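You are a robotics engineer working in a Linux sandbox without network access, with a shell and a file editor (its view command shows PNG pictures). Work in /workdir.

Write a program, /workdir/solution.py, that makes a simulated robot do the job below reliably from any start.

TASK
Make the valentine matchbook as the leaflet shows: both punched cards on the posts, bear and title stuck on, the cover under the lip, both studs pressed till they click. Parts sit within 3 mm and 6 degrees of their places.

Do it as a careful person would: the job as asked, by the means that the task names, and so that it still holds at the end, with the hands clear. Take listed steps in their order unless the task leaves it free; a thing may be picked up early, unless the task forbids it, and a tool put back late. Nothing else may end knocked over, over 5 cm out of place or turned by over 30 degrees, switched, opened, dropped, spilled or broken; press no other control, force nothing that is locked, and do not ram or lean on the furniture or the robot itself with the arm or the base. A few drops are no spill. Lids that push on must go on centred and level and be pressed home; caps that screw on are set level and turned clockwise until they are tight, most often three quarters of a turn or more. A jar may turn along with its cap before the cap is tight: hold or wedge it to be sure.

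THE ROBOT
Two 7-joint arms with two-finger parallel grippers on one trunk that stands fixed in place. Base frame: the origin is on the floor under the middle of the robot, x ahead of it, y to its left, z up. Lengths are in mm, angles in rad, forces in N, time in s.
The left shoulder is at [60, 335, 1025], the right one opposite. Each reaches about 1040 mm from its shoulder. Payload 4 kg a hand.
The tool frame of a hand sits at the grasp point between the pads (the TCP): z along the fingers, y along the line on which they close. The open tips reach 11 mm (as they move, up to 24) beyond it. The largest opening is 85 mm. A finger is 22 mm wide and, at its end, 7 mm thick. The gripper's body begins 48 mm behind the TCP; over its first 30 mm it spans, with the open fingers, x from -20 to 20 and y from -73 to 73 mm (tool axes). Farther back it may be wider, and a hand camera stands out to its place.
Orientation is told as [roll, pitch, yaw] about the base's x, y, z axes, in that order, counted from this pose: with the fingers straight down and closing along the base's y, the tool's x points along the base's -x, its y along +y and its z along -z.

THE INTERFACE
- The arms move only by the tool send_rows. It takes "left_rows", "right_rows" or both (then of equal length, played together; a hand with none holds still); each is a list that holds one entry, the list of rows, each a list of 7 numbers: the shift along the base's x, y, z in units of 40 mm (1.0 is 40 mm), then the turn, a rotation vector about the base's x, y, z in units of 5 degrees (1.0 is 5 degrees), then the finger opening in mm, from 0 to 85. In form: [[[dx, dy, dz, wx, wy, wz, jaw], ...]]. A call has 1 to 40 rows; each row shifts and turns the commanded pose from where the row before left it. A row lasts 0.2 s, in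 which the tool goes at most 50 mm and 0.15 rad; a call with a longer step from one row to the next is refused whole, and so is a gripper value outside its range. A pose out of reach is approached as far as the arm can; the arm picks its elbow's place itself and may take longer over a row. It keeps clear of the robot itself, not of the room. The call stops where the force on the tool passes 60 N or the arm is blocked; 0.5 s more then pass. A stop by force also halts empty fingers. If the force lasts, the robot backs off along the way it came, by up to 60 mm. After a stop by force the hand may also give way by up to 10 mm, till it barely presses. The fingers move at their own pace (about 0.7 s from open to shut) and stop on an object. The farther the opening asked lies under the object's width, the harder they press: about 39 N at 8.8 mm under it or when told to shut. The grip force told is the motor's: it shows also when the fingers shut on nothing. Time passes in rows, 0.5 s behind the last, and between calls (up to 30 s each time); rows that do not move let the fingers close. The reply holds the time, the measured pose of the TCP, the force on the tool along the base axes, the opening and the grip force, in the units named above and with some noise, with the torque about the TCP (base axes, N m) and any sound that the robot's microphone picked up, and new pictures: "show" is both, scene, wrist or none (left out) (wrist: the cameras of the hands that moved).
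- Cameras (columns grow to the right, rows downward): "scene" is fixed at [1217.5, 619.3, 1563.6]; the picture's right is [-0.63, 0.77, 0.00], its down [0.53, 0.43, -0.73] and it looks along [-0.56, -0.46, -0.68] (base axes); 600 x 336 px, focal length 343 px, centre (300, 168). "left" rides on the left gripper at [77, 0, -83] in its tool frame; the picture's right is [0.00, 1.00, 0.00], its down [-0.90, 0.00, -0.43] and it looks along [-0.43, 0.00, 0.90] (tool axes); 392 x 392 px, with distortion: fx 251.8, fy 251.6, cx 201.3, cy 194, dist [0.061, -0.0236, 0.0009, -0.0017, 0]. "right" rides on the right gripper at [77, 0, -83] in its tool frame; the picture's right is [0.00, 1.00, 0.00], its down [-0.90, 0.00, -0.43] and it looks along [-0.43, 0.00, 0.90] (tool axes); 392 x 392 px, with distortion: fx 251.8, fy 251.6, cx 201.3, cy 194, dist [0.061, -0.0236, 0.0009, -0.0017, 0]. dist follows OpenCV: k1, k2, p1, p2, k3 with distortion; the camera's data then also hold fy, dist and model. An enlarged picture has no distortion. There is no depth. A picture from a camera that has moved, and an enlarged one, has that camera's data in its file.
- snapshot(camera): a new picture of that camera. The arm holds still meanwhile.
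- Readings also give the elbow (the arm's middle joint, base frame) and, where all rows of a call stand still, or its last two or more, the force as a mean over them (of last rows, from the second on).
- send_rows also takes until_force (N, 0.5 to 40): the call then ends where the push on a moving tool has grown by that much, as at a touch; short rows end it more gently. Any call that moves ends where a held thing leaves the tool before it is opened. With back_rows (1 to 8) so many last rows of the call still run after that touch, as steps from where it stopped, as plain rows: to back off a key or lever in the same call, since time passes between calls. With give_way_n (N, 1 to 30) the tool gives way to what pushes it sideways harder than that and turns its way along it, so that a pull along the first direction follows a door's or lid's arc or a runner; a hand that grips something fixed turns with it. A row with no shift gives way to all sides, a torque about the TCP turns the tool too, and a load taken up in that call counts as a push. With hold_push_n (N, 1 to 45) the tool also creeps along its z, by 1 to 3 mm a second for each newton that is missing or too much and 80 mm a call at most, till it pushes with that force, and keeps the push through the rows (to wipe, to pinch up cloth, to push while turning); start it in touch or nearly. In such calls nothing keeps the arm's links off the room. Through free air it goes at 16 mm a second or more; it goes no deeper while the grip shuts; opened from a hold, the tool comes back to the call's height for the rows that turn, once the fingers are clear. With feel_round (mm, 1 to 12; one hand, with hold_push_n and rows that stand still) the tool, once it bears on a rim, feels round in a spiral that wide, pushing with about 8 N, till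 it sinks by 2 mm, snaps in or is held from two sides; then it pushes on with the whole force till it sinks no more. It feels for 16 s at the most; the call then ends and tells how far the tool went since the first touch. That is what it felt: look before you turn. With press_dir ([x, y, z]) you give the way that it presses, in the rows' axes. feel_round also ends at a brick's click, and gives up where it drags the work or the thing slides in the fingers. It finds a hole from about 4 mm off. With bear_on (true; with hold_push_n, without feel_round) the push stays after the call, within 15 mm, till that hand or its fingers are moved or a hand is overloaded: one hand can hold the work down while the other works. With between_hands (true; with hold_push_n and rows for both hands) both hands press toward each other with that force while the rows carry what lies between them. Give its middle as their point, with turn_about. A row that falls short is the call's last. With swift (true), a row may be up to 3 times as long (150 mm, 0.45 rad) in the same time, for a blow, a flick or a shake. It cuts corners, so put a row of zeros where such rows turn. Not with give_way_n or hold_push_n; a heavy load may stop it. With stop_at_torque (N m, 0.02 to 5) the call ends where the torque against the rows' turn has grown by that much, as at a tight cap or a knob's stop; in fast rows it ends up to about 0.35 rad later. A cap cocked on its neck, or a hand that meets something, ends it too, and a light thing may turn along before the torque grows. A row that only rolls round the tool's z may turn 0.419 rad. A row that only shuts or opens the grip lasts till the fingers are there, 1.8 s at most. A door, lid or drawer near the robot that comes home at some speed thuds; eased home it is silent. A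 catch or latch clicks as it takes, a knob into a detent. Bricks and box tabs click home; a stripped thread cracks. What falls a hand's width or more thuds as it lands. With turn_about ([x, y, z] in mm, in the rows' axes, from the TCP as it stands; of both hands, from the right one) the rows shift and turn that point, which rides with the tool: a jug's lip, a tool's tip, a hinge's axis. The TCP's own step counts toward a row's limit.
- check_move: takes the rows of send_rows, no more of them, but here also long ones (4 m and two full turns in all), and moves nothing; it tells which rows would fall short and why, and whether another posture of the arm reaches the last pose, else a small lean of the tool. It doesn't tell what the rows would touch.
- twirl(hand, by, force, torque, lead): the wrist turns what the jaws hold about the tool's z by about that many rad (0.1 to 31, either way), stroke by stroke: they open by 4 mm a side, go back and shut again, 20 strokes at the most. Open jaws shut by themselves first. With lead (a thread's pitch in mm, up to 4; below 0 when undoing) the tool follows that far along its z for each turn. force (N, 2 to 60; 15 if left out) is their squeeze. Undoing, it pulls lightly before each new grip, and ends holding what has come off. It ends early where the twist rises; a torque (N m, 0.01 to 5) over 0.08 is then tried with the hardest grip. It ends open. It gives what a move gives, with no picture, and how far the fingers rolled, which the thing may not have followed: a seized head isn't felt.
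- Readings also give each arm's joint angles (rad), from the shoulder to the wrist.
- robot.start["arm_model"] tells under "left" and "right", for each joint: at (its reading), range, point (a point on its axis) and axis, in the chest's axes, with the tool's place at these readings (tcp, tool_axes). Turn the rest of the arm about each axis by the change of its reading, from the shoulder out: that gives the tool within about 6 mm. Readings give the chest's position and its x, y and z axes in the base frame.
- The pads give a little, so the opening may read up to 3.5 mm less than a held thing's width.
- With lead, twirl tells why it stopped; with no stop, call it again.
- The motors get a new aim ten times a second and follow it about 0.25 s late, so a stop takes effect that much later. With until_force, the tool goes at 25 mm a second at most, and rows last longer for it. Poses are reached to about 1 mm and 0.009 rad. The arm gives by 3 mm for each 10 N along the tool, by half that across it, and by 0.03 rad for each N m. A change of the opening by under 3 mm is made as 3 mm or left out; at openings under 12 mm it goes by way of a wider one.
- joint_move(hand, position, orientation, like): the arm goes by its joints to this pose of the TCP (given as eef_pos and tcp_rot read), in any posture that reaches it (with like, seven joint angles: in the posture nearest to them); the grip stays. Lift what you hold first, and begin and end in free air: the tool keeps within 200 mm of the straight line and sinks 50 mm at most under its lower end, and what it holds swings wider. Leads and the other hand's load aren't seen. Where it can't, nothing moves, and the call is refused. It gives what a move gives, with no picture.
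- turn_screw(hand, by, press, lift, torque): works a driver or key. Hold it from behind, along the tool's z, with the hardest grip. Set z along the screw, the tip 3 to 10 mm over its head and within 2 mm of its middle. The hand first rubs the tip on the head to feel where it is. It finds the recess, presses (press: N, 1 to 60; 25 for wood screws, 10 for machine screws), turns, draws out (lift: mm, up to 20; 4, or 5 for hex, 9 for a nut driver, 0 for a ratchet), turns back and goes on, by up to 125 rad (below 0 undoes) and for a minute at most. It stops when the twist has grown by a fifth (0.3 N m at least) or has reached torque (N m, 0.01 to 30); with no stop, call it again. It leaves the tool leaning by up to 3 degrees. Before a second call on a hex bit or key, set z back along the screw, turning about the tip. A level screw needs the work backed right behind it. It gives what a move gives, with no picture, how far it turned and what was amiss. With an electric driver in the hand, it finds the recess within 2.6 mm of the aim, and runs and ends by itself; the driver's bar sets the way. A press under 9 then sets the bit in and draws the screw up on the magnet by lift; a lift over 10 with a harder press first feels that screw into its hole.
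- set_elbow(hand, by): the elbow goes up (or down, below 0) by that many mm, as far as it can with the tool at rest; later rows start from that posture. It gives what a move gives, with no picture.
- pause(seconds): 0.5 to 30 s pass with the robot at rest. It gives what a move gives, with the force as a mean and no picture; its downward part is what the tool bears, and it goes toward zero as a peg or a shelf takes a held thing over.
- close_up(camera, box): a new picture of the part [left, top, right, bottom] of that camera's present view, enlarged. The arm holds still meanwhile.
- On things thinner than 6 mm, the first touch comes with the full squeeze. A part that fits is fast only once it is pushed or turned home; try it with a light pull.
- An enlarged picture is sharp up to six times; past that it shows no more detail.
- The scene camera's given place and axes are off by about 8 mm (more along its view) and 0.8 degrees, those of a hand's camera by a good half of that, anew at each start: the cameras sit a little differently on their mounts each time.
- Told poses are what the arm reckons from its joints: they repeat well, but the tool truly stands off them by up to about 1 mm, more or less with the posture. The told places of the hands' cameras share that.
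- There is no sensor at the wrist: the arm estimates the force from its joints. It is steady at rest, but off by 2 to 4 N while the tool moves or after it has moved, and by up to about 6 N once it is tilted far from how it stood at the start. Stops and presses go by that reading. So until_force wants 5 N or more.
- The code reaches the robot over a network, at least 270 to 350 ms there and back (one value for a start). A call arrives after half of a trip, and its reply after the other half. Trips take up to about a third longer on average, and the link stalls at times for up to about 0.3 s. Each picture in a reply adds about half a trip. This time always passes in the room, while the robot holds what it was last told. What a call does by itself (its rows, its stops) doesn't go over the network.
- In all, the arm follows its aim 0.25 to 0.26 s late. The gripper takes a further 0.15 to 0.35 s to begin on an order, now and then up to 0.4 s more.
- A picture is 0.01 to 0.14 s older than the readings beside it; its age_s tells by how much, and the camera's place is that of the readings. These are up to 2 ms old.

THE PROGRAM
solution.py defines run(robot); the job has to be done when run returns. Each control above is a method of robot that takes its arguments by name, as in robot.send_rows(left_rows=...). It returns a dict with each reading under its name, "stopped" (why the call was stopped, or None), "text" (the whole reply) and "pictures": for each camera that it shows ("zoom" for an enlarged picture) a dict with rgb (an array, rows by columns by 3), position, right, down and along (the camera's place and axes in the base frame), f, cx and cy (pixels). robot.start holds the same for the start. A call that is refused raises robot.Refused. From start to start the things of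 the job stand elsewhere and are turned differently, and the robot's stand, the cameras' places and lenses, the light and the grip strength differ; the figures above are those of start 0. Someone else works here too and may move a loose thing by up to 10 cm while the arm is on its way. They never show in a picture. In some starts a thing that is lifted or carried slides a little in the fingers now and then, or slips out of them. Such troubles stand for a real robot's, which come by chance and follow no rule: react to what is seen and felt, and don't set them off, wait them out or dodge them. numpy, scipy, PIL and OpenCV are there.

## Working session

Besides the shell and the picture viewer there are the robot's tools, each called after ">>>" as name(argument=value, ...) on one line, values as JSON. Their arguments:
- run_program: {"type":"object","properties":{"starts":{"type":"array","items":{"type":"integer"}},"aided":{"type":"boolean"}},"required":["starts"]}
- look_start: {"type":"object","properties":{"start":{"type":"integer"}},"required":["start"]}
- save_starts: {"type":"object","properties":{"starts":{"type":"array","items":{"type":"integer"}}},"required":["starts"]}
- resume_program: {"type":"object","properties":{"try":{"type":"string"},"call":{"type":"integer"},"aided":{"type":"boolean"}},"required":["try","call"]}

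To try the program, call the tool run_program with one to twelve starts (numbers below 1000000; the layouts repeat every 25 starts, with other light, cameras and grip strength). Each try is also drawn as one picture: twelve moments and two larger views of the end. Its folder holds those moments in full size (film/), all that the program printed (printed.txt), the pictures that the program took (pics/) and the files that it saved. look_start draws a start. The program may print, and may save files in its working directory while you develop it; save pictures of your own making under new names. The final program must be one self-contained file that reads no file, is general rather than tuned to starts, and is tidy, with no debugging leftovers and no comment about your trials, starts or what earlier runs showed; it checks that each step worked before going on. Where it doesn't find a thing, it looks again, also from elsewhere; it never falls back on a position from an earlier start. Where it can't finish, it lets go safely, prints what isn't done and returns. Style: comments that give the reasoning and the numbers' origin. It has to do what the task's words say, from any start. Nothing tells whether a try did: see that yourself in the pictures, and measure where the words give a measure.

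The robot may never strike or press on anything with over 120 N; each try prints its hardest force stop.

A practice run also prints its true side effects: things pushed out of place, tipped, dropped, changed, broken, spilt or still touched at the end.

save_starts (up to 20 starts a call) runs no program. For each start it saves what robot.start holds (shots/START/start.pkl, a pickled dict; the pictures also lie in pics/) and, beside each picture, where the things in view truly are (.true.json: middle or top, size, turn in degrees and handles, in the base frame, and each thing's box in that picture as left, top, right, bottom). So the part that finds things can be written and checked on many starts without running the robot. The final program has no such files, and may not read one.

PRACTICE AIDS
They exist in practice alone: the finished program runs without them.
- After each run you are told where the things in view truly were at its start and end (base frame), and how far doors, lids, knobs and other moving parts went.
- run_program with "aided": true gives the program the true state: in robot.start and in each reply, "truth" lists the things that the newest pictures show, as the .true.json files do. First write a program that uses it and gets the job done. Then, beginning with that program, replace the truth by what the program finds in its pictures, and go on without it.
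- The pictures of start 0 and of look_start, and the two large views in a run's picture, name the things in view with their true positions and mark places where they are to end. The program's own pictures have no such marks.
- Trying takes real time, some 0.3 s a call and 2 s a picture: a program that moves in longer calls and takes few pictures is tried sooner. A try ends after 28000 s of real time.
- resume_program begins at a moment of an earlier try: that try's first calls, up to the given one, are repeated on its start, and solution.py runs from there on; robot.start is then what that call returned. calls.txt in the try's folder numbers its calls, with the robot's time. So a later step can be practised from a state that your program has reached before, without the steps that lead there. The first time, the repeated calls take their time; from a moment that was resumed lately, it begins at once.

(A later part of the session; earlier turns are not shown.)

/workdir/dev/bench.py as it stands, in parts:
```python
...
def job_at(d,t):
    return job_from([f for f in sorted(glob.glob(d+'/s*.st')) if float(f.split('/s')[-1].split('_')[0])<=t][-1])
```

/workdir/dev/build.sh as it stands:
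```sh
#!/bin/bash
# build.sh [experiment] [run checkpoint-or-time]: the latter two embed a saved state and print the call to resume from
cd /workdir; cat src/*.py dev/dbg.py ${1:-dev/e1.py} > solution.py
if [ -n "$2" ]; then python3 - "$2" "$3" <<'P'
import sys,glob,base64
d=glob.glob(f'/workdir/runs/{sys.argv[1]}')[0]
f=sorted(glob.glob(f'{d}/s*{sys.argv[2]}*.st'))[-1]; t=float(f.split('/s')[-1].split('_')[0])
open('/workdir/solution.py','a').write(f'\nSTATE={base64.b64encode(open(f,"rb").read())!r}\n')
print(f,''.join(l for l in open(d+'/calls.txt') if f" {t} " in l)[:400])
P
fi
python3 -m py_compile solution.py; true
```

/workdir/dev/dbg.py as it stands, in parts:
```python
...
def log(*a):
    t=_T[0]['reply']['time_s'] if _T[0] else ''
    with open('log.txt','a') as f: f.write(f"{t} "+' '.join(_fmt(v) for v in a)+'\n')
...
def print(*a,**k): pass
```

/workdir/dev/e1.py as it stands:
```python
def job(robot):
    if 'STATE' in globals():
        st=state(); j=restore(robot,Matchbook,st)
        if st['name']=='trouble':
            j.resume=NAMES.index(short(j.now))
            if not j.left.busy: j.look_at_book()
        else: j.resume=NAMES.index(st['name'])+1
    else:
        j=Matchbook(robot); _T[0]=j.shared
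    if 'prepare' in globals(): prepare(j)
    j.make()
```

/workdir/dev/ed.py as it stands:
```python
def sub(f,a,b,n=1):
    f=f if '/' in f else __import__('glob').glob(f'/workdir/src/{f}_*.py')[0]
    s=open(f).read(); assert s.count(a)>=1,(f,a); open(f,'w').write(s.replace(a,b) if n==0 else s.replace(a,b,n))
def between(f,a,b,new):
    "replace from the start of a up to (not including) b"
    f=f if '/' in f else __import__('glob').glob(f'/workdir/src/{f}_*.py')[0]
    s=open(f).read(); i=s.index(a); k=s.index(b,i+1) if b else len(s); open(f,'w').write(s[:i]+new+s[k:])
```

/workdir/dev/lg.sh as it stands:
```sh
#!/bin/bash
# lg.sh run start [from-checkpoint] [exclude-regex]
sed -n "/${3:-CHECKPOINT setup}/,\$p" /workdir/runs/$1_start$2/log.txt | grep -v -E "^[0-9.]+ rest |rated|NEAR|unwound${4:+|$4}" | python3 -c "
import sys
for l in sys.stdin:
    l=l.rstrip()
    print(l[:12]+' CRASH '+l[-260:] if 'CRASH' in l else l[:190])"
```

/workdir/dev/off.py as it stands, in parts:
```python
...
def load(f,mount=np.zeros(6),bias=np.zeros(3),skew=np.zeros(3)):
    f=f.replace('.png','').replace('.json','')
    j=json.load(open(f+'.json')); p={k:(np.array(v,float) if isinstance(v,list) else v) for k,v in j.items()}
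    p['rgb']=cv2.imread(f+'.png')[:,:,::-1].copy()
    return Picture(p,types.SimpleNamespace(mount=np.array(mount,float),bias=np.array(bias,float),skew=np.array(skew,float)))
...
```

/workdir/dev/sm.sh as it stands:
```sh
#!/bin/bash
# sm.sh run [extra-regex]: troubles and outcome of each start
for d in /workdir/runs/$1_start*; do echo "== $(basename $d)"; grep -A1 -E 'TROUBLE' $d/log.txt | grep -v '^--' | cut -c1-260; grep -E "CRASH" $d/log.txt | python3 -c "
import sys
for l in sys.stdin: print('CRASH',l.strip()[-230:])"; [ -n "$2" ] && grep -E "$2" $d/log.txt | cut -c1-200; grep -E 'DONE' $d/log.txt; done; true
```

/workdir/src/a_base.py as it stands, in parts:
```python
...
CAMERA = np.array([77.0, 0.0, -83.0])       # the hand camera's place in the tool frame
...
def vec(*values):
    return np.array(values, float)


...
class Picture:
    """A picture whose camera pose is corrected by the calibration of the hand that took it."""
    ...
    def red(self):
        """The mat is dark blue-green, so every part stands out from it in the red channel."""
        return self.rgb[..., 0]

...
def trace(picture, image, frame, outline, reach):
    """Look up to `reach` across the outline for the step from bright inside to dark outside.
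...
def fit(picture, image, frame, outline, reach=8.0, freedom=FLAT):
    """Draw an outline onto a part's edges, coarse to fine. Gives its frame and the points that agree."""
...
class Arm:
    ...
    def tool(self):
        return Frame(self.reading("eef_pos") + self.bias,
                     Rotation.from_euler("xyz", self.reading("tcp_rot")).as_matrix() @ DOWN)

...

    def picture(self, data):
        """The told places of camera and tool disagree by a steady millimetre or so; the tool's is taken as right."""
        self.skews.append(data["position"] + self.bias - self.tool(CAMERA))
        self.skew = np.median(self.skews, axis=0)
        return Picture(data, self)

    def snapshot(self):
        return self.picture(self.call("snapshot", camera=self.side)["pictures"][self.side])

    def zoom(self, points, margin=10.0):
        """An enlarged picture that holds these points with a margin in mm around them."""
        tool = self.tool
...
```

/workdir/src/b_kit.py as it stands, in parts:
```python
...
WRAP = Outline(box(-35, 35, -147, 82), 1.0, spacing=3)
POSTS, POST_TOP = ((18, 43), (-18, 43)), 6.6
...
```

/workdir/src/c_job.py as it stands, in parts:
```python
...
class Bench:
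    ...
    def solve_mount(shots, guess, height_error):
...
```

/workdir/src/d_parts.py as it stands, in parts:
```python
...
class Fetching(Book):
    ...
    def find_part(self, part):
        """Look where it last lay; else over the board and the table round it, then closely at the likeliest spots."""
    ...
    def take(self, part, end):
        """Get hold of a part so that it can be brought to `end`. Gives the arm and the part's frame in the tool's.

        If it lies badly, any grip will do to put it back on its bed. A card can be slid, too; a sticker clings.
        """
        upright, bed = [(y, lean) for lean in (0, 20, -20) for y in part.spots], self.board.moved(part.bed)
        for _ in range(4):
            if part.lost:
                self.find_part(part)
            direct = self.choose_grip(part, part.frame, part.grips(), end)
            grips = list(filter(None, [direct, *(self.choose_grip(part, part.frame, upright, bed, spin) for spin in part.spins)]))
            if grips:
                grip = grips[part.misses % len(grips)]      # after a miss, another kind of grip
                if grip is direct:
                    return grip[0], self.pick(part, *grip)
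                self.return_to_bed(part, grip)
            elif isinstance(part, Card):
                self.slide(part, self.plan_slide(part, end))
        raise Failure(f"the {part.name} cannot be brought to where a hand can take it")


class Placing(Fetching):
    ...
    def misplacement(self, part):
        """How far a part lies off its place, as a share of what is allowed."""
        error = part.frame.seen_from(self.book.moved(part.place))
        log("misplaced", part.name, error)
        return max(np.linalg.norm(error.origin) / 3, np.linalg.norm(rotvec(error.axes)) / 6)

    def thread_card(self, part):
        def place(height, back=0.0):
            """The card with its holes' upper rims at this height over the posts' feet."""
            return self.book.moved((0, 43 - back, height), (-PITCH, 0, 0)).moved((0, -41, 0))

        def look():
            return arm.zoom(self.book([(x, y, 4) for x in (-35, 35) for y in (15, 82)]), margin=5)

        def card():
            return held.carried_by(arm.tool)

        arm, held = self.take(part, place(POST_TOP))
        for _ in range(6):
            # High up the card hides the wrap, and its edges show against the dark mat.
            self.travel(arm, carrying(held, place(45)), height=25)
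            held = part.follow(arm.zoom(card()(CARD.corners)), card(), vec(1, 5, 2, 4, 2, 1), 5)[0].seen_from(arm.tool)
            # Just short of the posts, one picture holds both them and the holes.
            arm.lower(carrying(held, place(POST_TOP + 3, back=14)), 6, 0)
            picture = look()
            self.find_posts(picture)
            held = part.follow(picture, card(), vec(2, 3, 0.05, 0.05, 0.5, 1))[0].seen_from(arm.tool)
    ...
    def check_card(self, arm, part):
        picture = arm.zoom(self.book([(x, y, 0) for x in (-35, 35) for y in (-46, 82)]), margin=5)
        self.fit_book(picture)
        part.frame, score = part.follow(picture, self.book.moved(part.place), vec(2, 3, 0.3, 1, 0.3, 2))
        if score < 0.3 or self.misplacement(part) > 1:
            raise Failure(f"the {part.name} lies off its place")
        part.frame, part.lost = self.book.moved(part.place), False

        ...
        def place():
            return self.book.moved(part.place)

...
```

```bash
cd /workdir; cat dev/ed.py; cat > /tmp/t1.py <<'E'
exec(open('/workdir/dev/bench.py').read())
np.set_printoptions(precision=2,suppress=True,linewidth=250)
for d,side in (('071_start83','right'),('071_start84','right'),('071_start75','left'),('066_start66','left'),('071_start76','right')):
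    d='/workdir/runs/'+d
    j=job_at(d,140); a=getattr(j,side)
    F=sorted([f for f in glob.glob(d+'/pics/*_zoom.json') ],key=lambda f:int(f.split('/')[-1].split('_')[0]))
    F,S=(F[:4],a.skews[1:5]) if side=='right' else (F[4:8],a.skews[:4])
    shots=[]
    for f,s in zip(F,S):
        p=load(f,skew=s); fr,ag=fit(p,p.red(),j.board,WRAP,14,vec(20,20,5,.5,.5,5))
        shots.append((p,trace(p,p.red(),fr,WRAP,2.0)))
    print(d,side); j.solve_mount(shots,j.board,20.0); print(*[l for l in open(d+'/log.txt') if ' mount ' in l],sep='')
E
python3 /tmp/t1.py
```

```text
def sub(f,a,b,n=1):
    f=f if '/' in f else __import__('glob').glob(f'/workdir/src/{f}_*.py')[0]
    s=open(f).read(); assert s.count(a)>=1,(f,a); open(f,'w').write(s.replace(a,b) if n==0 else s.replace(a,b,n))
def between(f,a,b,new):
    "replace from the start of a up to (not including) b"
    f=f if '/' in f else __import__('glob').glob(f'/workdir/src/{f}_*.py')[0]
    s=open(f).read(); i=s.index(a); k=s.index(b,i+1) if b else len(s); open(f,'w').write(s[:i]+new+s[k:])
/workdir/runs/071_start83 right
mount [3.82, 0.91, -9.42, 0.04, 0.58, 0.16] <[640.07, 20.4, 768.44] y-0.21 t0.0> rms 0.13
48.0 mount [3.29, 0.93, -14.86, 0.0, 0.55, 0.41] <[638.6, 20.88, 773.24] y-0.46 t0.0> rms 0.13
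65.1 mount [3.21, -0.2, -10.95, 0.01, 0.57, 0.36] <[638.99, 21.43, 769.15] y-0.41 t0.0> rms 0.13
93.1 mount [0.6, 1.54, 1.68, -0.15, 0.4, 0.19] <[641.1, 19.09, 768.71] y-0.25 t0.0> rms 0.14
107.7 mount [0.58, 1.77, 0.87, -0.16, 0.4, 0.19] <[640.94, 19.14, 769.54] y-0.24 t0.0> rms 0.13

/workdir/runs/071_start84 right
mount [-1.07, 5.39, -6.57, -0.14, -0.18, 0.09] <[689.7, -30.78, 769.09] y0.16 t0.0> rms 0.13
34.8 mount [-0.79, 6.46, -6.58, -0.13, -0.18, -0.0] <[690.24, -30.85, 769.68] y0.26 t0.0> rms 0.13
50.2 mount [-0.8, 6.17, -5.59, -0.13, -0.17, -0.01] <[690.34, -30.71, 768.63] y0.26 t0.0> rms 0.14
78.8 mount [-1.09, 2.34, -0.66, 0.25, 0.26, 0.39] <[690.45, -30.05, 768.67] y0.06 t0.0> rms 0.12
93.5 mount [-1.1, 2.54, -1.27, 0.25, 0.26, 0.4] <[690.32, -30.01, 769.3] y0.06 t0.0> rms 0.12

/workdir/runs/071_start75 left
mount [-3.22, 4.91, -7.47, -0.0, -0.36, 0.07] <[640.78, -29.66, 766.16] y0.26 t0.0> rms 0.15
34.5 mount [0.98, -1.41, -3.49, 0.19, 0.3, 0.23] <[639.69, -30.42, 769.04] y0.17 t0.0> rms 0.12
49.8 mount [0.97, -1.6, -2.82, 0.19, 0.31, 0.22] <[639.75, -30.32, 768.33] y0.18 t0.0> rms 0.12
78.0 mount [-3.03, 5.55, -10.8, -0.01, -0.37, 0.08] <[640.11, -29.61, 769.48] y0.26 t0.0> rms 0.15
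96.8 mount [-3.02, 5.32, -9.99, -0.0, -0.37, 0.08] <[640.27, -29.66, 768.65] y0.26 t0.0> rms 0.15

/workdir/runs/066_start66 left
mount [0.82, 5.13, 4.21, -0.26, -0.41, 0.01] <[589.71, -30.55, 768.01] y0.08 t0.0> rms 0.12
33.2 mount [-1.16, -4.42, -3.43, 0.13, -0.09, -0.2] <[590.14, -29.8, 766.55] y0.24 t0.0> rms 0.15
45.0 mount [-1.13, -4.04, -4.73, 0.13, -0.1, -0.18] <[590.01, -29.98, 767.92] y0.22 t0.0> rms 0.15
71.5 mount [0.45, 7.0, 3.56, -0.24, -0.39, -0.05] <[590.4, -30.76, 769.62] y0.14 t0.0> rms 0.12
88.0 mount [0.47, 6.78, 4.33, -0.23, -0.39, -0.05] <[590.55, -30.81, 768.83] y0.15 t0.0> rms 0.12

/workdir/runs/071_start76 right
mount [-3.45, 2.67, 8.16, 0.3, 0.01, 0.04] <[639.46, -30.04, 769.95] y0.07 t0.0> rms 0.11
34.0 mount [-3.49, 2.29, 8.66, 0.29, -0.0, 0.09] <[639.59, -29.99, 769.43] y0.03 t0.0> rms 0.11
51.0 mount [-3.5, 2.12, 9.42, 0.31, 0.0, 0.08] <[639.67, -29.91, 768.65] y0.04 t0.0> rms 0.11
79.1 mount [7.39, -2.66, 8.14, -0.16, -0.45, -0.11] <[639.11, -29.95, 770.15] y-0.10 t0.0> rms 0.14
93.6 mount [7.4, -2.86, 8.81, -0.16, -0.45, -0.11] <[639.24, -29.99, 769.46] y-0.10 t0.0> rms 0.14
```

```bash
cd /workdir; cp -r src /tmp/src_071; cat > /tmp/e.py <<'E'
exec(open('/workdir/dev/ed.py').read())
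between('a','    def picture(self, data):','    def snapshot(self):','''    def picture(self, data):
        """The told places of camera and tool disagree by one shift that is fixed in the room and one that rides on the hand.

        The tool's place is what counts, so both shifts are fitted to all pictures so far and taken off.
        """
        self.skews.append(np.column_stack([np.eye(3), self.tool.axes, data["position"] + self.bias - self.tool(CAMERA)]))
        table = np.vstack(self.skews)
        self.skew = table[-3:, :6] @ np.linalg.lstsq(table[:, :6], table[:, 6], rcond=None)[0]
        return Picture(data, self)

''')
sub('d','''        arm, held = self.take(part, place(POST_TOP))
''','''        if part.lost:
            self.find_part(part)
            if self.misplacement(part) < 0.7:   # it has fallen over the posts just right; on top of them it would lie 3 mm higher
                self.check_card(self.right, part)
                return
        arm, held = self.take(part, place(POST_TOP))
''')
E
python3 /tmp/e.py; dev/build.sh
```

```text
(no output)
```

>>> run_program(starts=[75,78,80,83,87,88,89,90], aided=true)

```text
start 75: the program ran to its end; ended at 882 s after 404 calls; force stops 0; side effects: none; picture: runs/072_start75/film.png
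truly, at the start (base frame, mm): blue punched card middle [675.0, 155.0, 771.0], turned 178.0 degrees; pink punched card middle [675.0, -275.0, 771.0], turned -178.0 degrees; padded bear sticker middle [580.0, 138.0, 771.0], turned 180.0 degrees; padded title sticker middle [580.0, -295.0, 771.0], turned 180.0 degrees; red press stud middle [496.0, -331.0, 757.0], turned -90.0 degrees; red press stud middle [743.0, -141.0, 758.0], turned -2.0 degrees; matchbook wrap front cover middle [640.0, -133.0, 768.0], turned to -0.0 degrees (shut 90.0, open 0.0); matchbook wrap lip middle [640.0, 41.0, 768.0], turned to 0.0 degrees (shut 90.0, open 0.0); matchbook wrap foot fold middle [640.0, 26.0, 768.0], turned to 0.0 degrees (shut 90.0, open 0.0); matchbook wrap spine middle [640.0, -86.0, 768.0], turned to -0.0 degrees (shut 90.0, open 0.0); grey project board middle [635.0, -60.0, 760.0], turned -90.0 degrees; matchbook wrap middle [640.0, -30.0, 768.0], turned 180.0 degrees
truly, at the end (base frame, mm): blue punched card middle [639.0, -25.0, 770.0], turned -180.0 degrees; pink punched card middle [638.0, -25.0, 771.0], turned -180.0 degrees; padded bear sticker middle [639.0, -34.0, 773.0], turned 180.0 degrees; padded title sticker middle [639.0, -62.0, 777.0], turned -180.0 degrees; matchbook leaflet middle [635.0, 478.0, 883.0], turned -95.0 degrees
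truly, parts that move: matchbook wrap front cover turns from 90 (shut) to 0 (open) degrees: -0 at the start, -1.3 to 96.3 on the way, 94.1 at the end; matchbook wrap lip turns from 90 (shut) to 0 (open) degrees: 0 at the start, 0 to 84 on the way, 76.3 at the end; matchbook wrap foot fold turns from 90 (shut) to 0 (open) degrees: 0 at the start, 0 to 112.5 on the way, 101.6 at the end; matchbook wrap spine turns from 90 (shut) to 0 (open) degrees: -0 at the start, -1.5 to 118.8 on the way, 85.4 at the end

start 78: the program ran to its end; ended at 791 s after 389 calls; force stops 0; side effects: none; picture: runs/072_start78/film.png
truly, at the start (base frame, mm): blue punched card middle [725.0, 205.0, 771.0], turned 178.0 degrees; pink punched card middle [725.0, -225.0, 771.0], turned -178.0 degrees; padded bear sticker middle [630.0, 188.0, 771.0], turned 180.0 degrees; padded title sticker middle [630.0, -245.0, 771.0], turned 180.0 degrees; matchbook leaflet middle [710.0, 557.0, 883.0], turned -90.0 degrees; matchbook wrap lip middle [690.0, 91.0, 768.0], turned to 0.0 degrees (shut 90.0, open 0.0); matchbook wrap foot fold middle [690.0, 76.0, 768.0], turned to 0.0 degrees (shut 90.0, open 0.0)
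truly, at the end (base frame, mm): padded title sticker middle [693.0, -12.0, 777.0], turned 180.0 degrees; red press stud middle [676.0, 66.0, 780.0], turned -166.0 degrees; red press stud middle [712.0, 66.0, 780.0], turned 64.0 degrees; matchbook leaflet middle [710.0, 557.0, 883.0], turned -90.0 degrees
truly, parts that move: matchbook wrap lip turns from 90 (shut) to 0 (open) degrees: 0 at the start, 0 to 94.6 on the way, 76.7 at the end; matchbook wrap foot fold turns from 90 (shut) to 0 (open) degrees: 0 at the start, 0 to 119.1 on the way, 101.2 at the end; matchbook wrap front cover turns from 90 (shut) to 0 (open) degrees: -0 at the start, -0 to 97.8 on the way, 93.2 at the end; matchbook wrap spine turns from 90 (shut) to 0 (open) degrees: -0 at the start, -1.6 to 119.1 on the way, 86.3 at the end; heart matchbook cover turns from 0 (shut) to 165 (open) degrees: -0 at the start, -0 to -0 on the way, -0 at the end

start 80: the program ran to its end; ended at 793 s after 396 calls; force stops 0; side effects: none; picture: runs/072_start80/film.png
truly, at the start (base frame, mm): blue punched card middle [675.0, 105.0, 771.0], turned 178.0 degrees; pink punched card middle [675.0, -325.0, 771.0], turned -178.0 degrees; padded bear sticker middle [580.0, 88.0, 771.0], turned 180.0 degrees; padded title sticker middle [580.0, -345.0, 771.0], turned 180.0 degrees; red press stud middle [562.0, -80.0, 766.0], turned -27.0 degrees; red press stud middle [588.0, -216.0, 766.0], turned -161.0 degrees; matchbook leaflet middle [636.0, 398.0, 883.0], turned -97.0 degrees; matchbook wrap front cover middle [640.0, -183.0, 768.0], turned to -0.0 degrees (shut 90.0, open 0.0); matchbook wrap spine middle [640.0, -136.0, 768.0], turned to -0.0 degrees (shut 90.0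, open 0.0); grey project board middle [635.0, -110.0, 760.0], turned -90.0 degrees; matchbook wrap middle [640.0, -80.0, 768.0], turned 180.0 degrees; matchbook wrap lip middle [640.0, -9.0, 768.0], turned to 0.0 degrees (shut 90.0, open 0.0); matchbook wrap foot fold middle [640.0, -24.0, 768.0], turned to 0.0 degrees (shut 90.0, open 0.0); pink library card middle [835.0, 285.0, 750.0], turned -86.0 degrees; cream library card middle [832.0, 365.0, 750.0], turned -93.0 degrees; blue library card middle [835.0, 445.0, 750.0], turned -88.0 degrees
truly, at the end (base frame, mm): blue punched card middle [641.0, -79.0, 770.0], turned -180.0 degrees; padded bear sticker middle [641.0, -89.0, 773.0], turned 180.0 degrees; padded title sticker middle [641.0, -115.0, 777.0], turned -179.0 degrees; red press stud middle [658.0, -37.0, 780.0], turned -26.0 degrees; red press stud middle [622.0, -38.0, 780.0], turned 155.0 degrees; matchbook leaflet middle [636.0, 398.0, 883.0], turned -97.0 degrees
truly, parts that move: matchbook wrap front cover turns from 90 (shut) to 0 (open) degrees: -0 at the start, -2.3 to 98.9 on the way, 96 at the end; matchbook wrap spine turns from 90 (shut) to 0 (open) degrees: -0 at the start, -2 to 119.1 on the way, 83.5 at the end; matchbook wrap lip turns from 90 (shut) to 0 (open) degrees: 0 at the start, 0 to 94.8 on the way, 76.8 at the end; matchbook wrap foot fold turns from 90 (shut) to 0 (open) degrees: 0 at the start, -0.4 to 118.4 on the way, 101.2 at the end

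start 83: the program ran to its end; ended at 819 s after 400 calls; force stops 0; side effects: none; picture: runs/072_start83/film.png
truly, at the start (base frame, mm): blue punched card middle [675.0, 205.0, 771.0], turned 178.0 degrees; pink punched card middle [675.0, -225.0, 771.0], turned -178.0 degrees; padded bear sticker middle [580.0, 188.0, 771.0], turned 180.0 degrees; padded title sticker middle [580.0, -245.0, 771.0], turned 180.0 degrees; red press stud middle [727.0, -226.0, 766.0], turned -27.0 degrees; matchbook leaflet middle [643.0, 542.0, 883.0], turned -87.0 degrees; matchbook wrap front cover middle [640.0, -83.0, 768.0], turned to -0.0 degrees (shut 90.0, open 0.0); matchbook wrap spine middle [640.0, -36.0, 768.0], turned to -0.0 degrees (shut 90.0, open 0.0); grey project board middle [635.0, -10.0, 760.0], turned -90.0 degrees; matchbook wrap middle [640.0, 20.0, 768.0], turned 180.0 degrees; matchbook wrap foot fold middle [640.0, 76.0, 768.0], turned to 0.0 degrees (shut 90.0, open 0.0); matchbook wrap lip middle [640.0, 91.0, 768.0], turned to 0.0 degrees (shut 90.0, open 0.0)
truly, at the end (base frame, mm): padded title sticker middle [641.0, -12.0, 777.0], turned 178.0 degrees; red press stud middle [626.0, 68.0, 780.0], turned -8.0 degrees; red press stud middle [662.0, 66.0, 780.0], turned -28.0 degrees; matchbook leaflet middle [643.0, 542.0, 883.0], turned -87.0 degrees
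truly, parts that move: matchbook wrap front cover turns from 90 (shut) to 0 (open) degrees: -0 at the start, -0 to 100.2 on the way, 96.8 at the end; matchbook wrap spine turns from 90 (shut) to 0 (open) degrees: -0 at the start, -1.4 to 119.4 on the way, 82.7 at the end; matchbook wrap foot fold turns from 90 (shut) to 0 (open) degrees: 0 at the start, -1.8 to 109.4 on the way, 101.2 at the end; matchbook wrap lip turns from 90 (shut) to 0 (open) degrees: 0 at the start, -2.3 to 91 on the way, 76.7 at the end; heart matchbook cover turns from 0 (shut) to 165 (open) degrees: -0 at the start, -0 to -0 on the way, -0 at the end

start 87: the program ran to its end; ended at 870 s after 414 calls; force stops 0; side effects: none; picture: runs/072_start87/film.png
truly, at the start (base frame, mm): blue punched card middle [725.0, 155.0, 771.0], turned 178.0 degrees; pink punched card middle [725.0, -275.0, 771.0], turned -178.0 degrees; padded bear sticker middle [630.0, 138.0, 771.0], turned 180.0 degrees; padded title sticker middle [630.0, -295.0, 771.0], turned 180.0 degrees; red press stud middle [634.0, -9.0, 766.0], turned 163.0 degrees; red press stud middle [758.0, -90.0, 766.0], turned 4.0 degrees; matchbook leaflet middle [675.0, 463.0, 883.0], turned -95.0 degrees; matchbook wrap front cover middle [690.0, -133.0, 768.0], turned to -0.0 degrees (shut 90.0, open 0.0); matchbook wrap spine middle [690.0, -86.0, 768.0], turned to -0.0 degrees (shut 90.0, open 0.0); matchbook wrap lip middle [690.0, 41.0, 768.0], turned to 0.0 degrees (shut 90.0, open 0.0); grey project board middle [685.0, -60.0, 760.0], turned -90.0 degrees; matchbook wrap foot fold middle [690.0, 26.0, 768.0], turned to 0.0 degrees (shut 90.0, open 0.0); matchbook wrap middle [690.0, -30.0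, 768.0], turned 180.0 degrees
truly, at the end (base frame, mm): blue punched card middle [690.0, -27.0, 770.0], turned 180.0 degrees; padded bear sticker middle [690.0, -36.0, 773.0], turned 179.0 degrees; padded title sticker middle [690.0, -65.0, 777.0], turned 180.0 degrees; red press stud middle [672.0, 15.0, 780.0], turned 102.0 degrees; red press stud middle [708.0, 15.0, 780.0], turned 8.0 degrees; matchbook leaflet middle [675.0, 463.0, 883.0], turned -95.0 degrees
truly, parts that move: matchbook wrap front cover turns from 90 (shut) to 0 (open) degrees: -0 at the start, -0 to 106.5 on the way, 102 at the end; matchbook wrap spine turns from 90 (shut) to 0 (open) degrees: -0 at the start, -1.1 to 118.9 on the way, 77.4 at the end; matchbook wrap lip turns from 90 (shut) to 0 (open) degrees: 0 at the start, 0 to 96 on the way, 76.9 at the end; matchbook wrap foot fold turns from 90 (shut) to 0 (open) degrees: 0 at the start, 0 to 115.8 on the way, 101 at the end

start 88: the program ran to its end; ended at 802 s after 391 calls; force stops 0; side effects: none; picture: runs/072_start88/film.png
truly, at the start (base frame, mm): blue punched card middle [675.0, 155.0, 771.0], turned 178.0 degrees; pink punched card middle [675.0, -275.0, 771.0], turned -178.0 degrees; padded bear sticker middle [580.0, 138.0, 771.0], turned 180.0 degrees; padded title sticker middle [580.0, -295.0, 771.0], turned 180.0 degrees; red press stud middle [558.0, 25.0, 766.0], turned 20.0 degrees; red press stud middle [575.0, -80.0, 766.0], turned -115.0 degrees; matchbook wrap lip middle [640.0, 41.0, 768.0], turned to 0.0 degrees (shut 90.0, open 0.0); matchbook wrap front cover middle [640.0, -133.0, 768.0], turned to -0.0 degrees (shut 90.0, open 0.0); matchbook wrap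 spine middle [640.0, -86.0, 768.0], turned to -0.0 degrees (shut 90.0, open 0.0); matchbook wrap foot fold middle [640.0, 26.0, 768.0], turned to 0.0 degrees (shut 90.0, open 0.0); matchbook wrap middle [640.0, -30.0, 768.0], turned 180.0 degrees; grey project board middle [635.0, -60.0, 760.0], turned -90.0 degrees; matchbook leaflet middle [649.0, 505.0, 883.0], turned -91.0 degrees
truly, at the end (base frame, mm): blue punched card middle [643.0, -27.0, 770.0], turned 179.0 degrees; padded bear sticker middle [641.0, -37.0, 773.0], turned 179.0 degrees; padded title sticker middle [643.0, -64.0, 777.0], turned -180.0 degrees; red press stud middle [660.0, 14.0, 780.0], turned 19.0 degrees; red press stud middle [624.0, 14.0, 780.0], turned -115.0 degrees; matchbook leaflet middle [649.0, 505.0, 883.0], turned -91.0 degrees
truly, parts that move: matchbook wrap lip turns from 90 (shut) to 0 (open) degrees: 0 at the start, 0 to 91 on the way, 76.4 at the end; matchbook wrap front cover turns from 90 (shut) to 0 (open) degrees: -0 at the start, -0.1 to 96.9 on the way, 96.8 at the end; matchbook wrap spine turns from 90 (shut) to 0 (open) degrees: -0 at the start, -1.9 to 119 on the way, 82.6 at the end; matchbook wrap foot fold turns from 90 (shut) to 0 (open) degrees: 0 at the start, 0 to 110.2 on the way, 101.4 at the end

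start 89: the program ran to its end; ended at 760 s after 380 calls; force stops 0; side effects: none; picture: runs/072_start89/film.png
truly, at the start (base frame, mm): blue punched card middle [725.0, 55.0, 771.0], turned 178.0 degrees; pink punched card middle [725.0, -375.0, 771.0], turned -178.0 degrees; padded bear sticker middle [630.0, 38.0, 771.0], turned 180.0 degrees; padded title sticker middle [630.0, -395.0, 771.0], turned 180.0 degrees; red press stud middle [797.0, -336.0, 758.0], turned -55.0 degrees; red press stud middle [620.0, -85.0, 766.0], turned 143.0 degrees; matchbook wrap front cover middle [690.0, -233.0, 768.0], turned to -0.0 degrees (shut 90.0, open 0.0); matchbook wrap spine middle [690.0, -186.0, 768.0], turned to -0.0 degrees (shut 90.0, open 0.0); matchbook wrap middle [690.0, -130.0, 768.0], turned 180.0 degrees; grey project board middle [685.0, -160.0, 760.0], turned -90.0 degrees; matchbook wrap foot fold middle [690.0, -74.0, 768.0], turned to 0.0 degrees (shut 90.0, open 0.0); matchbook wrap lip middle [690.0, -59.0, 768.0], turned to 0.0 degrees (shut 90.0, open 0.0); matchbook leaflet middle [686.0, 386.0, 883.0], turned -88.0 degrees
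truly, at the end (base frame, mm): blue punched card middle [692.0, -127.0, 770.0], turned 179.0 degrees; padded bear sticker middle [692.0, -136.0, 773.0], turned 178.0 degrees; padded title sticker middle [692.0, -163.0, 777.0], turned 179.0 degrees; red press stud middle [675.0, -85.0, 780.0], turned 142.0 degrees; matchbook leaflet middle [686.0, 386.0, 883.0], turned -88.0 degrees
truly, parts that move: matchbook wrap front cover turns from 90 (shut) to 0 (open) degrees: -0 at the start, -0 to 95.6 on the way, 93.3 at the end; matchbook wrap spine turns from 90 (shut) to 0 (open) degrees: -0 at the start, -1.9 to 117.6 on the way, 86.2 at the end; matchbook wrap foot fold turns from 90 (shut) to 0 (open) degrees: 0 at the start, 0 to 109.8 on the way, 101.1 at the end; matchbook wrap lip turns from 90 (shut) to 0 (open) degrees: 0 at the start, 0 to 89.1 on the way, 76.8 at the end

start 90: the program ran to its end; ended at 797 s after 376 calls; force stops 0; side effects: none; picture: runs/072_start90/film.png
truly, at the start (base frame, mm): blue punched card middle [675.0, 205.0, 771.0], turned 178.0 degrees; pink punched card middle [675.0, -225.0, 771.0], turned -178.0 degrees; padded bear sticker middle [580.0, 188.0, 771.0], turned 180.0 degrees; padded title sticker middle [580.0, -245.0, 771.0], turned 180.0 degrees; red press stud middle [565.0, 82.0, 766.0], turned 157.0 degrees; red press stud middle [663.0, -145.0, 766.0], turned -61.0 degrees; matchbook wrap front cover middle [640.0, -83.0, 768.0], turned to -0.0 degrees (shut 90.0, open 0.0); matchbook wrap spine middle [640.0, -36.0, 768.0], turned to -0.0 degrees (shut 90.0, open 0.0); grey project board middle [635.0, -10.0, 760.0], turned -90.0 degrees; matchbook wrap middle [640.0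, 20.0, 768.0], turned 180.0 degrees; matchbook wrap foot fold middle [640.0, 76.0, 768.0], turned to 0.0 degrees (shut 90.0, open 0.0); matchbook leaflet middle [639.0, 502.0, 883.0], turned -90.0 degrees; matchbook wrap lip middle [640.0, 91.0, 768.0], turned to 0.0 degrees (shut 90.0, open 0.0); floral card scrap middle [836.0, -154.0, 756.0], turned -92.0 degrees
truly, at the end (base frame, mm): blue punched card middle [641.0, 23.0, 770.0], turned -180.0 degrees; padded bear sticker middle [641.0, 14.0, 773.0], turned 179.0 degrees; padded title sticker middle [641.0, -14.0, 777.0], turned 180.0 degrees; red press stud middle [623.0, 64.0, 780.0], turned 155.0 degrees; matchbook leaflet middle [639.0, 502.0, 883.0], turned -90.0 degrees
truly, parts that move: matchbook wrap front cover turns from 90 (shut) to 0 (open) degrees: -0 at the start, -0 to 95.3 on the way, 90.9 at the end; matchbook wrap spine turns from 90 (shut) to 0 (open) degrees: -0 at the start, -1.6 to 118.6 on the way, 88.6 at the end; matchbook wrap foot fold turns from 90 (shut) to 0 (open) degrees: 0 at the start, 0 to 114.7 on the way, 101.3 at the end; matchbook wrap lip turns from 90 (shut) to 0 (open) degrees: 0 at the start, 0 to 95.6 on the way, 76.6 at the end
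```

```bash
cd /workdir; dev/sm.sh 072 'misplaced|HINGE end|hole '
```

```text
== 072_start75
403.1 misplaced blue card <[-0.01, 0.04, -1.08] y0.12 t0.4>
452.6 misplaced pink card <[-0.22, 0.15, -0.33] y0.31 t0.1>
455.5 misplaced bear <[-59.56, 175.61, -0.65] y0.55 t0.0>
536.4 misplaced bear <[0.0, 0.0, 0.0] y0.75 t0.0>
536.4 misplaced pink card <[-0.5, -0.1, 0.06] y0.09 t0.6>
687.2 hole [0.5, -3.25, 0.0] 0.94 -1.20 [-21.53, 43.32, 5.68] [-2.2, 0.7, 4.5]
803.0 misplaced title <[-61.11, -232.0, -5.88] y-0.28 t0.0>
871.7 misplaced title <[0.5, -0.0, 0.0] y0.00 t0.0>
871.7    HINGE end spine 85.4 cover 94.1 foot 101.6 lip 76.3 | [639.0, -27.0, 768.0] y-180.0 t0
871.7 DONE
== 072_start78
338.0 misplaced blue card <[-0.19, -0.08, -0.38] y-0.45 t0.1>
380.1 misplaced pink card <[0.46, -0.08, -0.7] y-0.19 t0.1>
382.9 misplaced bear <[-60.11, 175.47, -0.54] y0.44 t0.0>
455.2 misplaced bear <[-0.0, -0.5, 0.0] y0.00 t0.0>
455.2 misplaced pink card <[0.34, -0.42, -0.57] y-0.39 t0.5>
594.7 hole [0.75, 0.75, 0.0] 0.94 -0.20 [-21.56, 43.83, 5.32] [-4.3, 1.2, 7.1]
713.1 misplaced title <[-60.94, -234.31, -5.77] y0.38 t0.0>
780.4 misplaced title <[-0.5, -0.5, 0.0] y-0.00 t0.0>
780.4    HINGE end spine 86.3 cover 93.2 foot 101.2 lip 76.7 | None yNone tNone
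780.4 DONE
== 072_start80
333.2 misplaced blue card <[0.13, 0.09, -0.54] y-0.03 t0.3>
375.6 misplaced pink card <[-0.4, -0.15, -0.81] y0.33 t0.1>
378.5 misplaced bear <[-59.32, 177.58, -0.56] y0.53 t0.0>
454.3 misplaced bear <[0.5, -0.5, 0.0] y0.00 t0.0>
454.3 misplaced pink card <[-0.83, -0.1, 0.59] y0.04 t1.8>
602.0 hole [-0.25, 0.75, 0.0] 0.94 0.20 [-22.38, 43.54, 5.24] [-0.8, 1.1, 4.4]
712.2 misplaced title <[-64.98, -229.15, -5.86] y-0.61 t0.0>
783.8 misplaced title <[0.5, 0.0, 0.0] y-0.00 t0.0>
783.8    HINGE end spine 83.5 cover 96.0 foot 101.2 lip 76.8 | [640.0, -81.0, 768.0] y-179.0 t0
783.8 DONE
== 072_start83
359.8 misplaced blue card <[0.25, -0.31, -0.58] y-0.43 t0.4>
401.7 misplaced pink card <[-0.45, 0.62, -0.27] y0.37 t0.4>
404.6 misplaced bear <[-60.09, 176.63, -0.56] y0.54 t0.0>
473.8 misplaced bear <[-1.0, -1.5, 0.0] y-0.75 t0.0>
473.8 misplaced pink card <[-0.95, -0.59, -0.02] y-0.36 t0.2>
622.2 hole [1.0, -2.25, 0.0] 0.95 -0.20 [-22.31, 43.39, 5.8] [0.1, -4.4, 6.0]
736.7 misplaced title <[-52.62, -237.53, -5.97] y1.87 t0.0>
808.9 misplaced title <[-0.5, -1.5, 0.0] y0.00 t0.0>
808.9    HINGE end spine 82.7 cover 96.8 foot 101.2 lip 76.7 | [643.0, 24.0, 768.0] y178.0 t0
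808.9 DONE
== 072_start87
153.1 TROUBLE something slipped out of the right hand
153.1    TRUE red press stud:[635, -85, 766] y-149.0 t180 | red press stud:[758, -90, 766] y4.0 t0
406.9 misplaced blue card <[-0.06, -0.26, -0.41] y0.14 t0.3>
450.3 misplaced pink card <[-0.17, -0.24, -0.67] y0.44 t0.2>
453.4 misplaced bear <[-60.55, 175.66, -0.59] y0.51 t0.0>
526.0 misplaced bear <[0.0, 0.0, 0.0] y0.00 t0.0>
526.0 misplaced pink card <[-0.44, -0.32, 0.27] y0.08 t0.1>
668.2 hole [0.25, 1.25, 0.0] 0.94 0.30 [-21.88, 44.05, 4.89] [-2.0, 0.1, 4.7]
787.0 misplaced title <[-57.44, -231.26, -5.82] y0.09 t0.0>
859.4 misplaced title <[-0.5, -0.5, 0.0] y-0.00 t0.0>
859.4    HINGE end spine 77.4 cover 102.0 foot 101.0 lip 76.9 | [690.0, -28.0, 768.0] y180.0 t0
859.4 DONE
== 072_start88
326.3 misplaced blue card <[0.35, 0.76, -0.14] y-0.33 t0.0>
385.4 misplaced pink card <[0.33, -0.26, -0.29] y0.27 t0.1>
388.5 misplaced bear <[-60.93, 175.91, -0.51] y0.58 t0.0>
463.7 misplaced bear <[-1.0, -0.5, 0.0] y-0.00 t0.0>
463.7 misplaced pink card <[-0.41, -0.76, -0.2] y0.23 t0.1>
610.6 hole [0.5, -2.25, 0.0] 0.94 -0.30 [-21.89, 43.42, 5.65] [1.7, -1.8, 8.8]
726.5 misplaced title <[-63.36, -232.81, -5.96] y-0.07 t0.0>
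791.6 misplaced title <[0.5, 0.0, 0.0] y-0.00 t0.0>
791.6    HINGE end spine 82.6 cover 96.8 foot 101.4 lip 76.4 | [643.0, -29.0, 768.0] y-180.0 t0
791.6 DONE
== 072_start89
315.4 misplaced blue card <[0.2, -0.19, -0.73] y0.11 t0.2>
347.3 misplaced pink card <[0.1, 0.28, -0.67] y0.00 t0.3>
350.1 misplaced bear <[-60.62, 177.55, -0.55] y0.55 t0.0>
420.3 misplaced bear <[0.5, -0.0, 0.0] y-0.75 t0.0>
420.3 misplaced pink card <[-0.35, 0.29, -0.04] y-0.03 t1.4>
568.7 hole [0.75, -2.5, 0.0] 0.94 -0.60 [-22.03, 43.11, 5.28] [-3.3, 2.6, 10.2]
680.1 misplaced title <[-58.34, -233.46, -5.82] y1.01 t0.0>
750.6 misplaced title <[0.0, -0.5, 0.0] y-0.00 t0.0>
750.6    HINGE end spine 86.2 cover 93.3 foot 101.1 lip 76.8 | [692.0, -128.0, 768.0] y179.0 t0
750.6 DONE
== 072_start90
325.3 misplaced blue card <[0.55, 0.31, -1.06] y0.68 t0.3>
369.5 misplaced pink card <[-0.19, -0.47, -0.5] y0.18 t0.2>
372.5 misplaced bear <[-58.64, 176.76, -0.53] y0.30 t0.0>
442.2 misplaced bear <[0.0, 0.0, 0.0] y0.00 t0.0>
442.2 misplaced pink card <[-0.27, -0.53, -0.23] y0.58 t0.4>
596.8 hole [-0.25, 0.5, 0.0] 0.93 0.30 [-21.8, 44.09, 5.06] [4.0, 0.0, 4.8]
715.6 misplaced title <[-59.35, -230.65, -5.79] y0.34 t0.0>
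785.8 misplaced title <[-0.0, 0.5, 0.0] y0.00 t0.0>
785.8    HINGE end spine 88.6 cover 90.9 foot 101.3 lip 76.6 | [641.0, 21.0, 768.0] y180.0 t0
785.8 DONE
```

View /workdir/runs/072_start87/film.png

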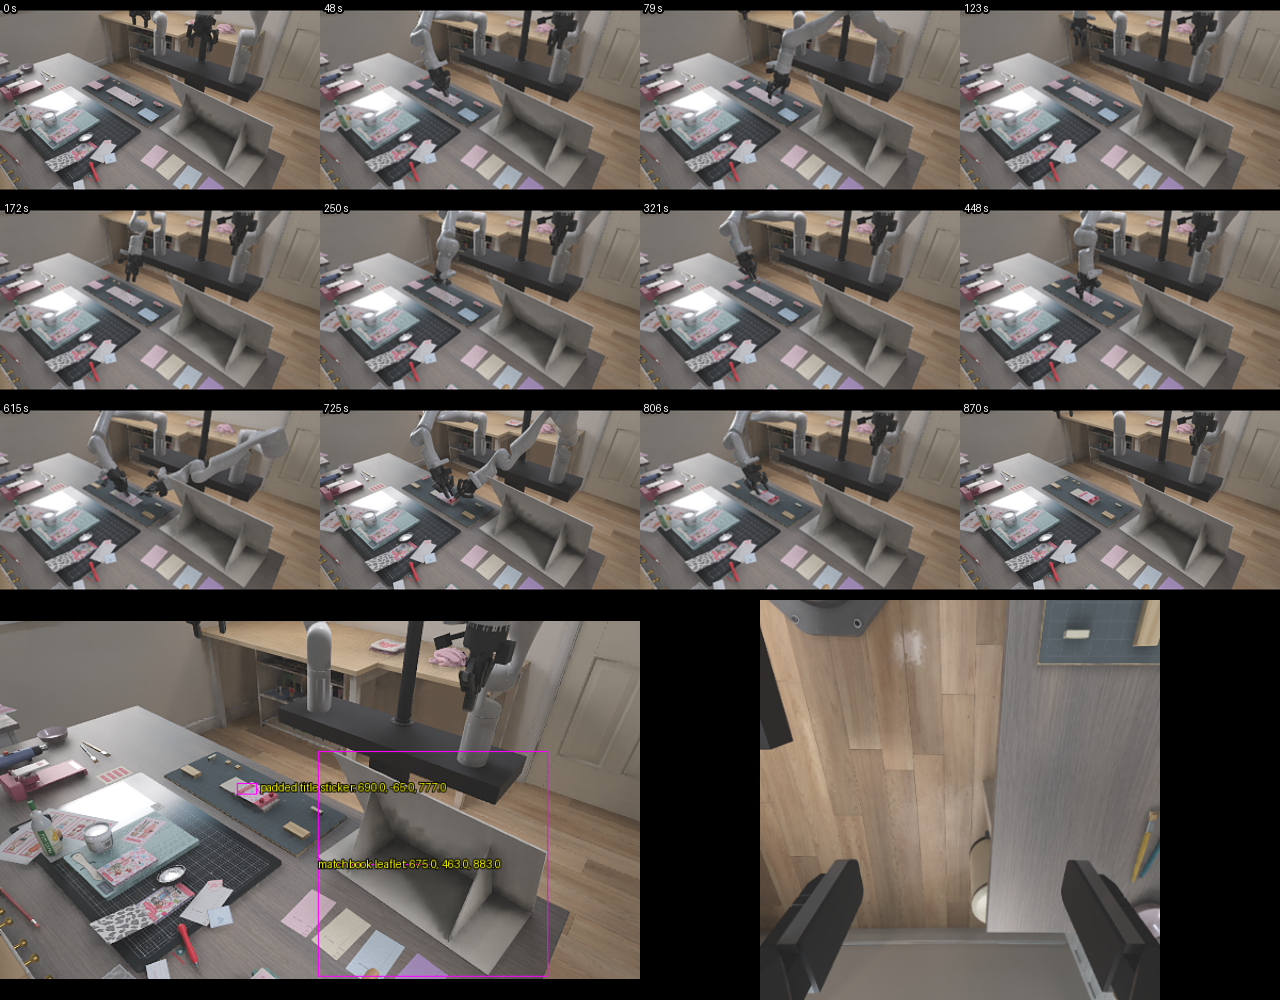

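```bash
cd /workdir; for d in runs/072_start* runs/071_start7[679] runs/071_start8[12456]; do echo "$(basename $d) $(grep HINGE $d/log.txt | sed -E 's/.*HINGE (.*) spine ([^ ]+) cover ([^ ]+) foot ([^ ]+) lip ([^ ]+).*/\1 \2 (\4) |/' | tr '\n' ' ')"; done; dev/lg.sh 072 87 'CHECKPOINT stud2'; dev/lg.sh 071 76 'CHECKPOINT stud2';  dev/lg.sh 071 77 'CHECKPOINT stud2'
```

```text
072_start75 cover down 87.3 (0.3) | lip down 87.3 (98.3) | stud 1 86.1 (101.1) | end 85.4 (101.6) | 
072_start78 cover down 87.2 (0.2) | lip down 88.6 (87.5) | stud 1 None (89.2) | end 86.3 (101.2) | 
072_start80 cover down 87.3 (0.5) | lip down 88.1 (91.1) | stud 1 87.8 (91.2) | end 83.5 (101.2) | 
072_start83 cover down 87.9 (0.6) | lip down 90.0 (91.7) | stud 1 None (93.2) | end 82.7 (101.2) | 
072_start87 cover down 86.7 (0.2) | lip down 88.1 (89.9) | stud 1 86.7 (91.2) | end 77.4 (101.0) | 
072_start88 cover down 86.9 (0.6) | lip down 87.6 (91.7) | stud 1 87.0 (92.7) | end 82.6 (101.4) | 
072_start89 cover down 88.0 (0.1) | lip down 89.5 (93.6) | stud 1 87.8 (94.5) | end 86.2 (101.1) | 
072_start90 cover down 88.1 (0.2) | lip down 90.5 (90.5) | stud 1 89.7 (91.2) | end 88.6 (101.3) | 
071_start76 cover down 87.6 (0.3) | lip down 88.3 (88.4) | stud 1 None (91.2) | end 74.0 (101.0) | 
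071_start77 cover down 88.1 (0.2) | lip down 90.2 (89.2) | stud 1 None (91.2) | end 98.5 (101.1) | 
071_start79 cover down 87.4 (0.7) | lip down 88.0 (91.9) | stud 1 87.7 (92.6) | end 87.3 (101.4) | 
071_start81 cover down 87.5 (0.2) | lip down 90.4 (89.0) | stud 1 None (91.1) | end 86.4 (101.1) | 
071_start82 cover down 87.6 (0.2) | lip down 88.5 (96.0) | lip down 88.6 (98.8) | lip down 88.6 (96.5) | lip down 88.6 (89.7) | lip down 88.7 (89.7) | lip down 88.6 (89.7) | lip down 88.6 (89.7) | stud 1 87.1 (91.2) | end 84.3 (100.8) | 
071_start84 cover down 86.7 (0.2) | lip down 88.7 (87.2) | stud 1 87.9 (88.2) | end 90.5 (100.9) | 
071_start85 cover down 86.5 (0.3) | lip down 88.0 (84.3) | stud 1 None (85.2) | end 87.3 (100.7) | 
071_start86 cover down 88.8 (0.7) | lip down 90.1 (97.4) | stud 1 89.4 (99.0) | end 82.6 (101.6) | 
777.6 CHECKPOINT stud2
787.0 book coarse <[-0.76, 1.51, 7.3] y0.10 t0.0> 0.87
787.0 book <[-1.07, 1.42, -0.14] y-0.06 t0.0> 76
787.0    TRUE wrap foot fold:100.9 | wrap front cover:92.6 | wrap lip:77.1 | wrap spine:86.9 | wrap:[690, -29, 768] y180.0 t0
787.0 misplaced title <[-57.44, -231.26, -5.82] y0.09 t0.0>
792.3 locate title <[-58.28, -263.78, 3.18] y0.03 t0.0> 0.96
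801.2 gripped right [0.0, 0.0, 0.0] 3.20 56.00 17.90 [0.54, -0.06, 0.14] [-1.5, 2.2, 0.8]
806.4 book <[-0.61, 2.22, 0.23] y0.06 t0.0> 52
818.4 lowered [-0.06, 0.01, 1.48] [-1.1, 1.7, 2.9]
830.8 pinned [0.58, 3.13, 1.29] [-0.6, 1.1, 6.7] [-0.9, -0.3, -0.2]
843.9 pressed [0.6, 2.87, -0.66] [-0.2, -1.4, 6.5]
849.5 stripper [-1.7, 1.0, 1.9] [0.08, -0.91, -1.84]
859.4 book coarse <[-0.61, 0.22, 7.3] y0.06 t0.0> 0.88
859.4 book <[-0.01, 2.1, -0.09] y0.03 t0.0> 84
859.4    TRUE wrap foot fold:101.0 | wrap front cover:102.0 | wrap lip:76.9 | wrap spine:77.4 | wrap:[690, -28, 768] y180.0 t0
859.4 misplaced title <[-0.5, -0.5, 0.0] y-0.00 t0.0>
859.4 CHECKPOINT title
859.4    TRUE red press stud:[672, 15, 780] y102.0 t0 | red press stud:[708, 15, 780] y8.0 t0 | title sticker:[690, -65, 777] y180.0 t1
859.4    HINGE end spine 77.4 cover 102.0 foot 101.0 lip 76.9 | [690.0, -28.0, 768.0] y180.0 t0
859.4 DONE
685.2 CHECKPOINT stud2
694.7 book coarse <[-2.64, -0.21, 7.3] y0.22 t0.0> 0.89
694.7 book <[-2.48, 2.23, -0.06] y0.41 t0.0> 79
694.7    TRUE wrap foot fold:100.9 | wrap front cover:92.7 | wrap lip:77.1 | wrap spine:86.8 | wrap:[638, -29, 768] y-180.0 t0
694.7 misplaced title <[-59.34, -231.43, -5.77] y-0.38 t0.0>
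699.8 locate title <[-59.43, -264.12, 3.23] y0.03 t0.0> 0.89
708.4 gripped right [0.0, 0.0, 0.0] 3.20 56.00 17.80 [0.19, -0.18, 0.69] [-0.9, 0.5, -1.7]
713.1 book <[-2.15, 0.78, -0.13] y0.21 t0.0> 47
725.2 lowered [-0.31, 0.37, 1.53] [-0.2, -0.2, -0.6]
739.4 pinned [-0.07, 2.46, 0.19] [1.1, 1.2, 5.4] [-1.3, -1.0, -5.2]
753.6 pressed [-0.16, 2.12, -1.18] [3.1, 0.5, 7.7]
759.4 stripper [-1.2, -0.4, -1.9] [0.16, -0.41, -1.0]
769.4 book coarse <[-4.15, 0.77, 7.3] y0.21 t0.0> 0.89
769.4 book <[-2.52, 1.48, -0.15] y0.27 t0.0> 87
769.4    TRUE wrap foot fold:101.0 | wrap front cover:105.3 | wrap lip:76.9 | wrap spine:74.0 | wrap:[638, -29, 768] y-180.0 t0
769.4 misplaced title <[-0.0, -1.0, 0.0] y0.00 t0.0>
769.4 CHECKPOINT title
769.4    TRUE red press stud:[620, 14, 780] y-56.0 t0 | red press stud:[656, 14, 780] y81.0 t0 | title sticker:[638, -66, 777] y-180.0 t1
769.4    HINGE end spine 74.0 cover 105.3 foot 101.0 lip 76.9 | [638.0, -29.0, 768.0] y-180.0 t0
769.4 DONE
854.1 CHECKPOINT stud2
863.6 book coarse <[2.01, -0.41, 7.3] y0.74 t0.0> 0.88
863.6 book <[2.05, 2.8, -0.06] y-0.02 t0.0> 82
863.6    TRUE wrap foot fold:100.9 | wrap front cover:90.8 | wrap lip:77.1 | wrap spine:88.7
863.6 misplaced title <[-62.53, -232.25, -5.87] y0.01 t0.0>
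868.5 locate title <[-60.06, -263.43, 3.13] y-0.01 t0.0> 0.92
876.4 gripped right [0.0, 0.0, 0.0] 3.20 55.90 18.00 [-0.46, -0.12, 0.01] [-2.5, -0.2, -1.2]
881.1 book <[1.79, 1.52, -0.29] y-0.01 t0.0> 47
893.1 lowered [0.26, 0.02, 1.93] [-1.6, 0.7, -1.2]
906.8 pinned [-0.35, 2.76, 0.71] [-0.9, 4.0, 3.4] [-0.8, 0.0, -4.0]
922.0 pressed [-0.04, 3.36, -1.31] [2.4, 3.4, 5.0]
927.5 stripper [-1.1, -0.4, -0.8] [0.47, -1.78, -1.83]
937.4 book coarse <[1.79, -0.48, 7.3] y-0.01 t0.0> 0.88
937.4 book <[3.34, 0.1, -0.06] y0.45 t0.0> 71
937.4    TRUE wrap foot fold:101.1 | wrap front cover:81.0 | wrap lip:76.9 | wrap spine:98.5
937.4 misplaced title <[0.0, 1.5, 0.0] y0.00 t0.0>
937.4 CHECKPOINT title
937.4    TRUE red press stud:[675, 13, 780] y7.0 t0 | red press stud:[711, 13, 780] y151.0 t0 | title sticker:[693, -64, 777] y-180.0 t1
937.4    HINGE end spine 98.5 cover 81.0 foot 101.1 lip 76.9 | None yNone tNone
937.4 DONE
```

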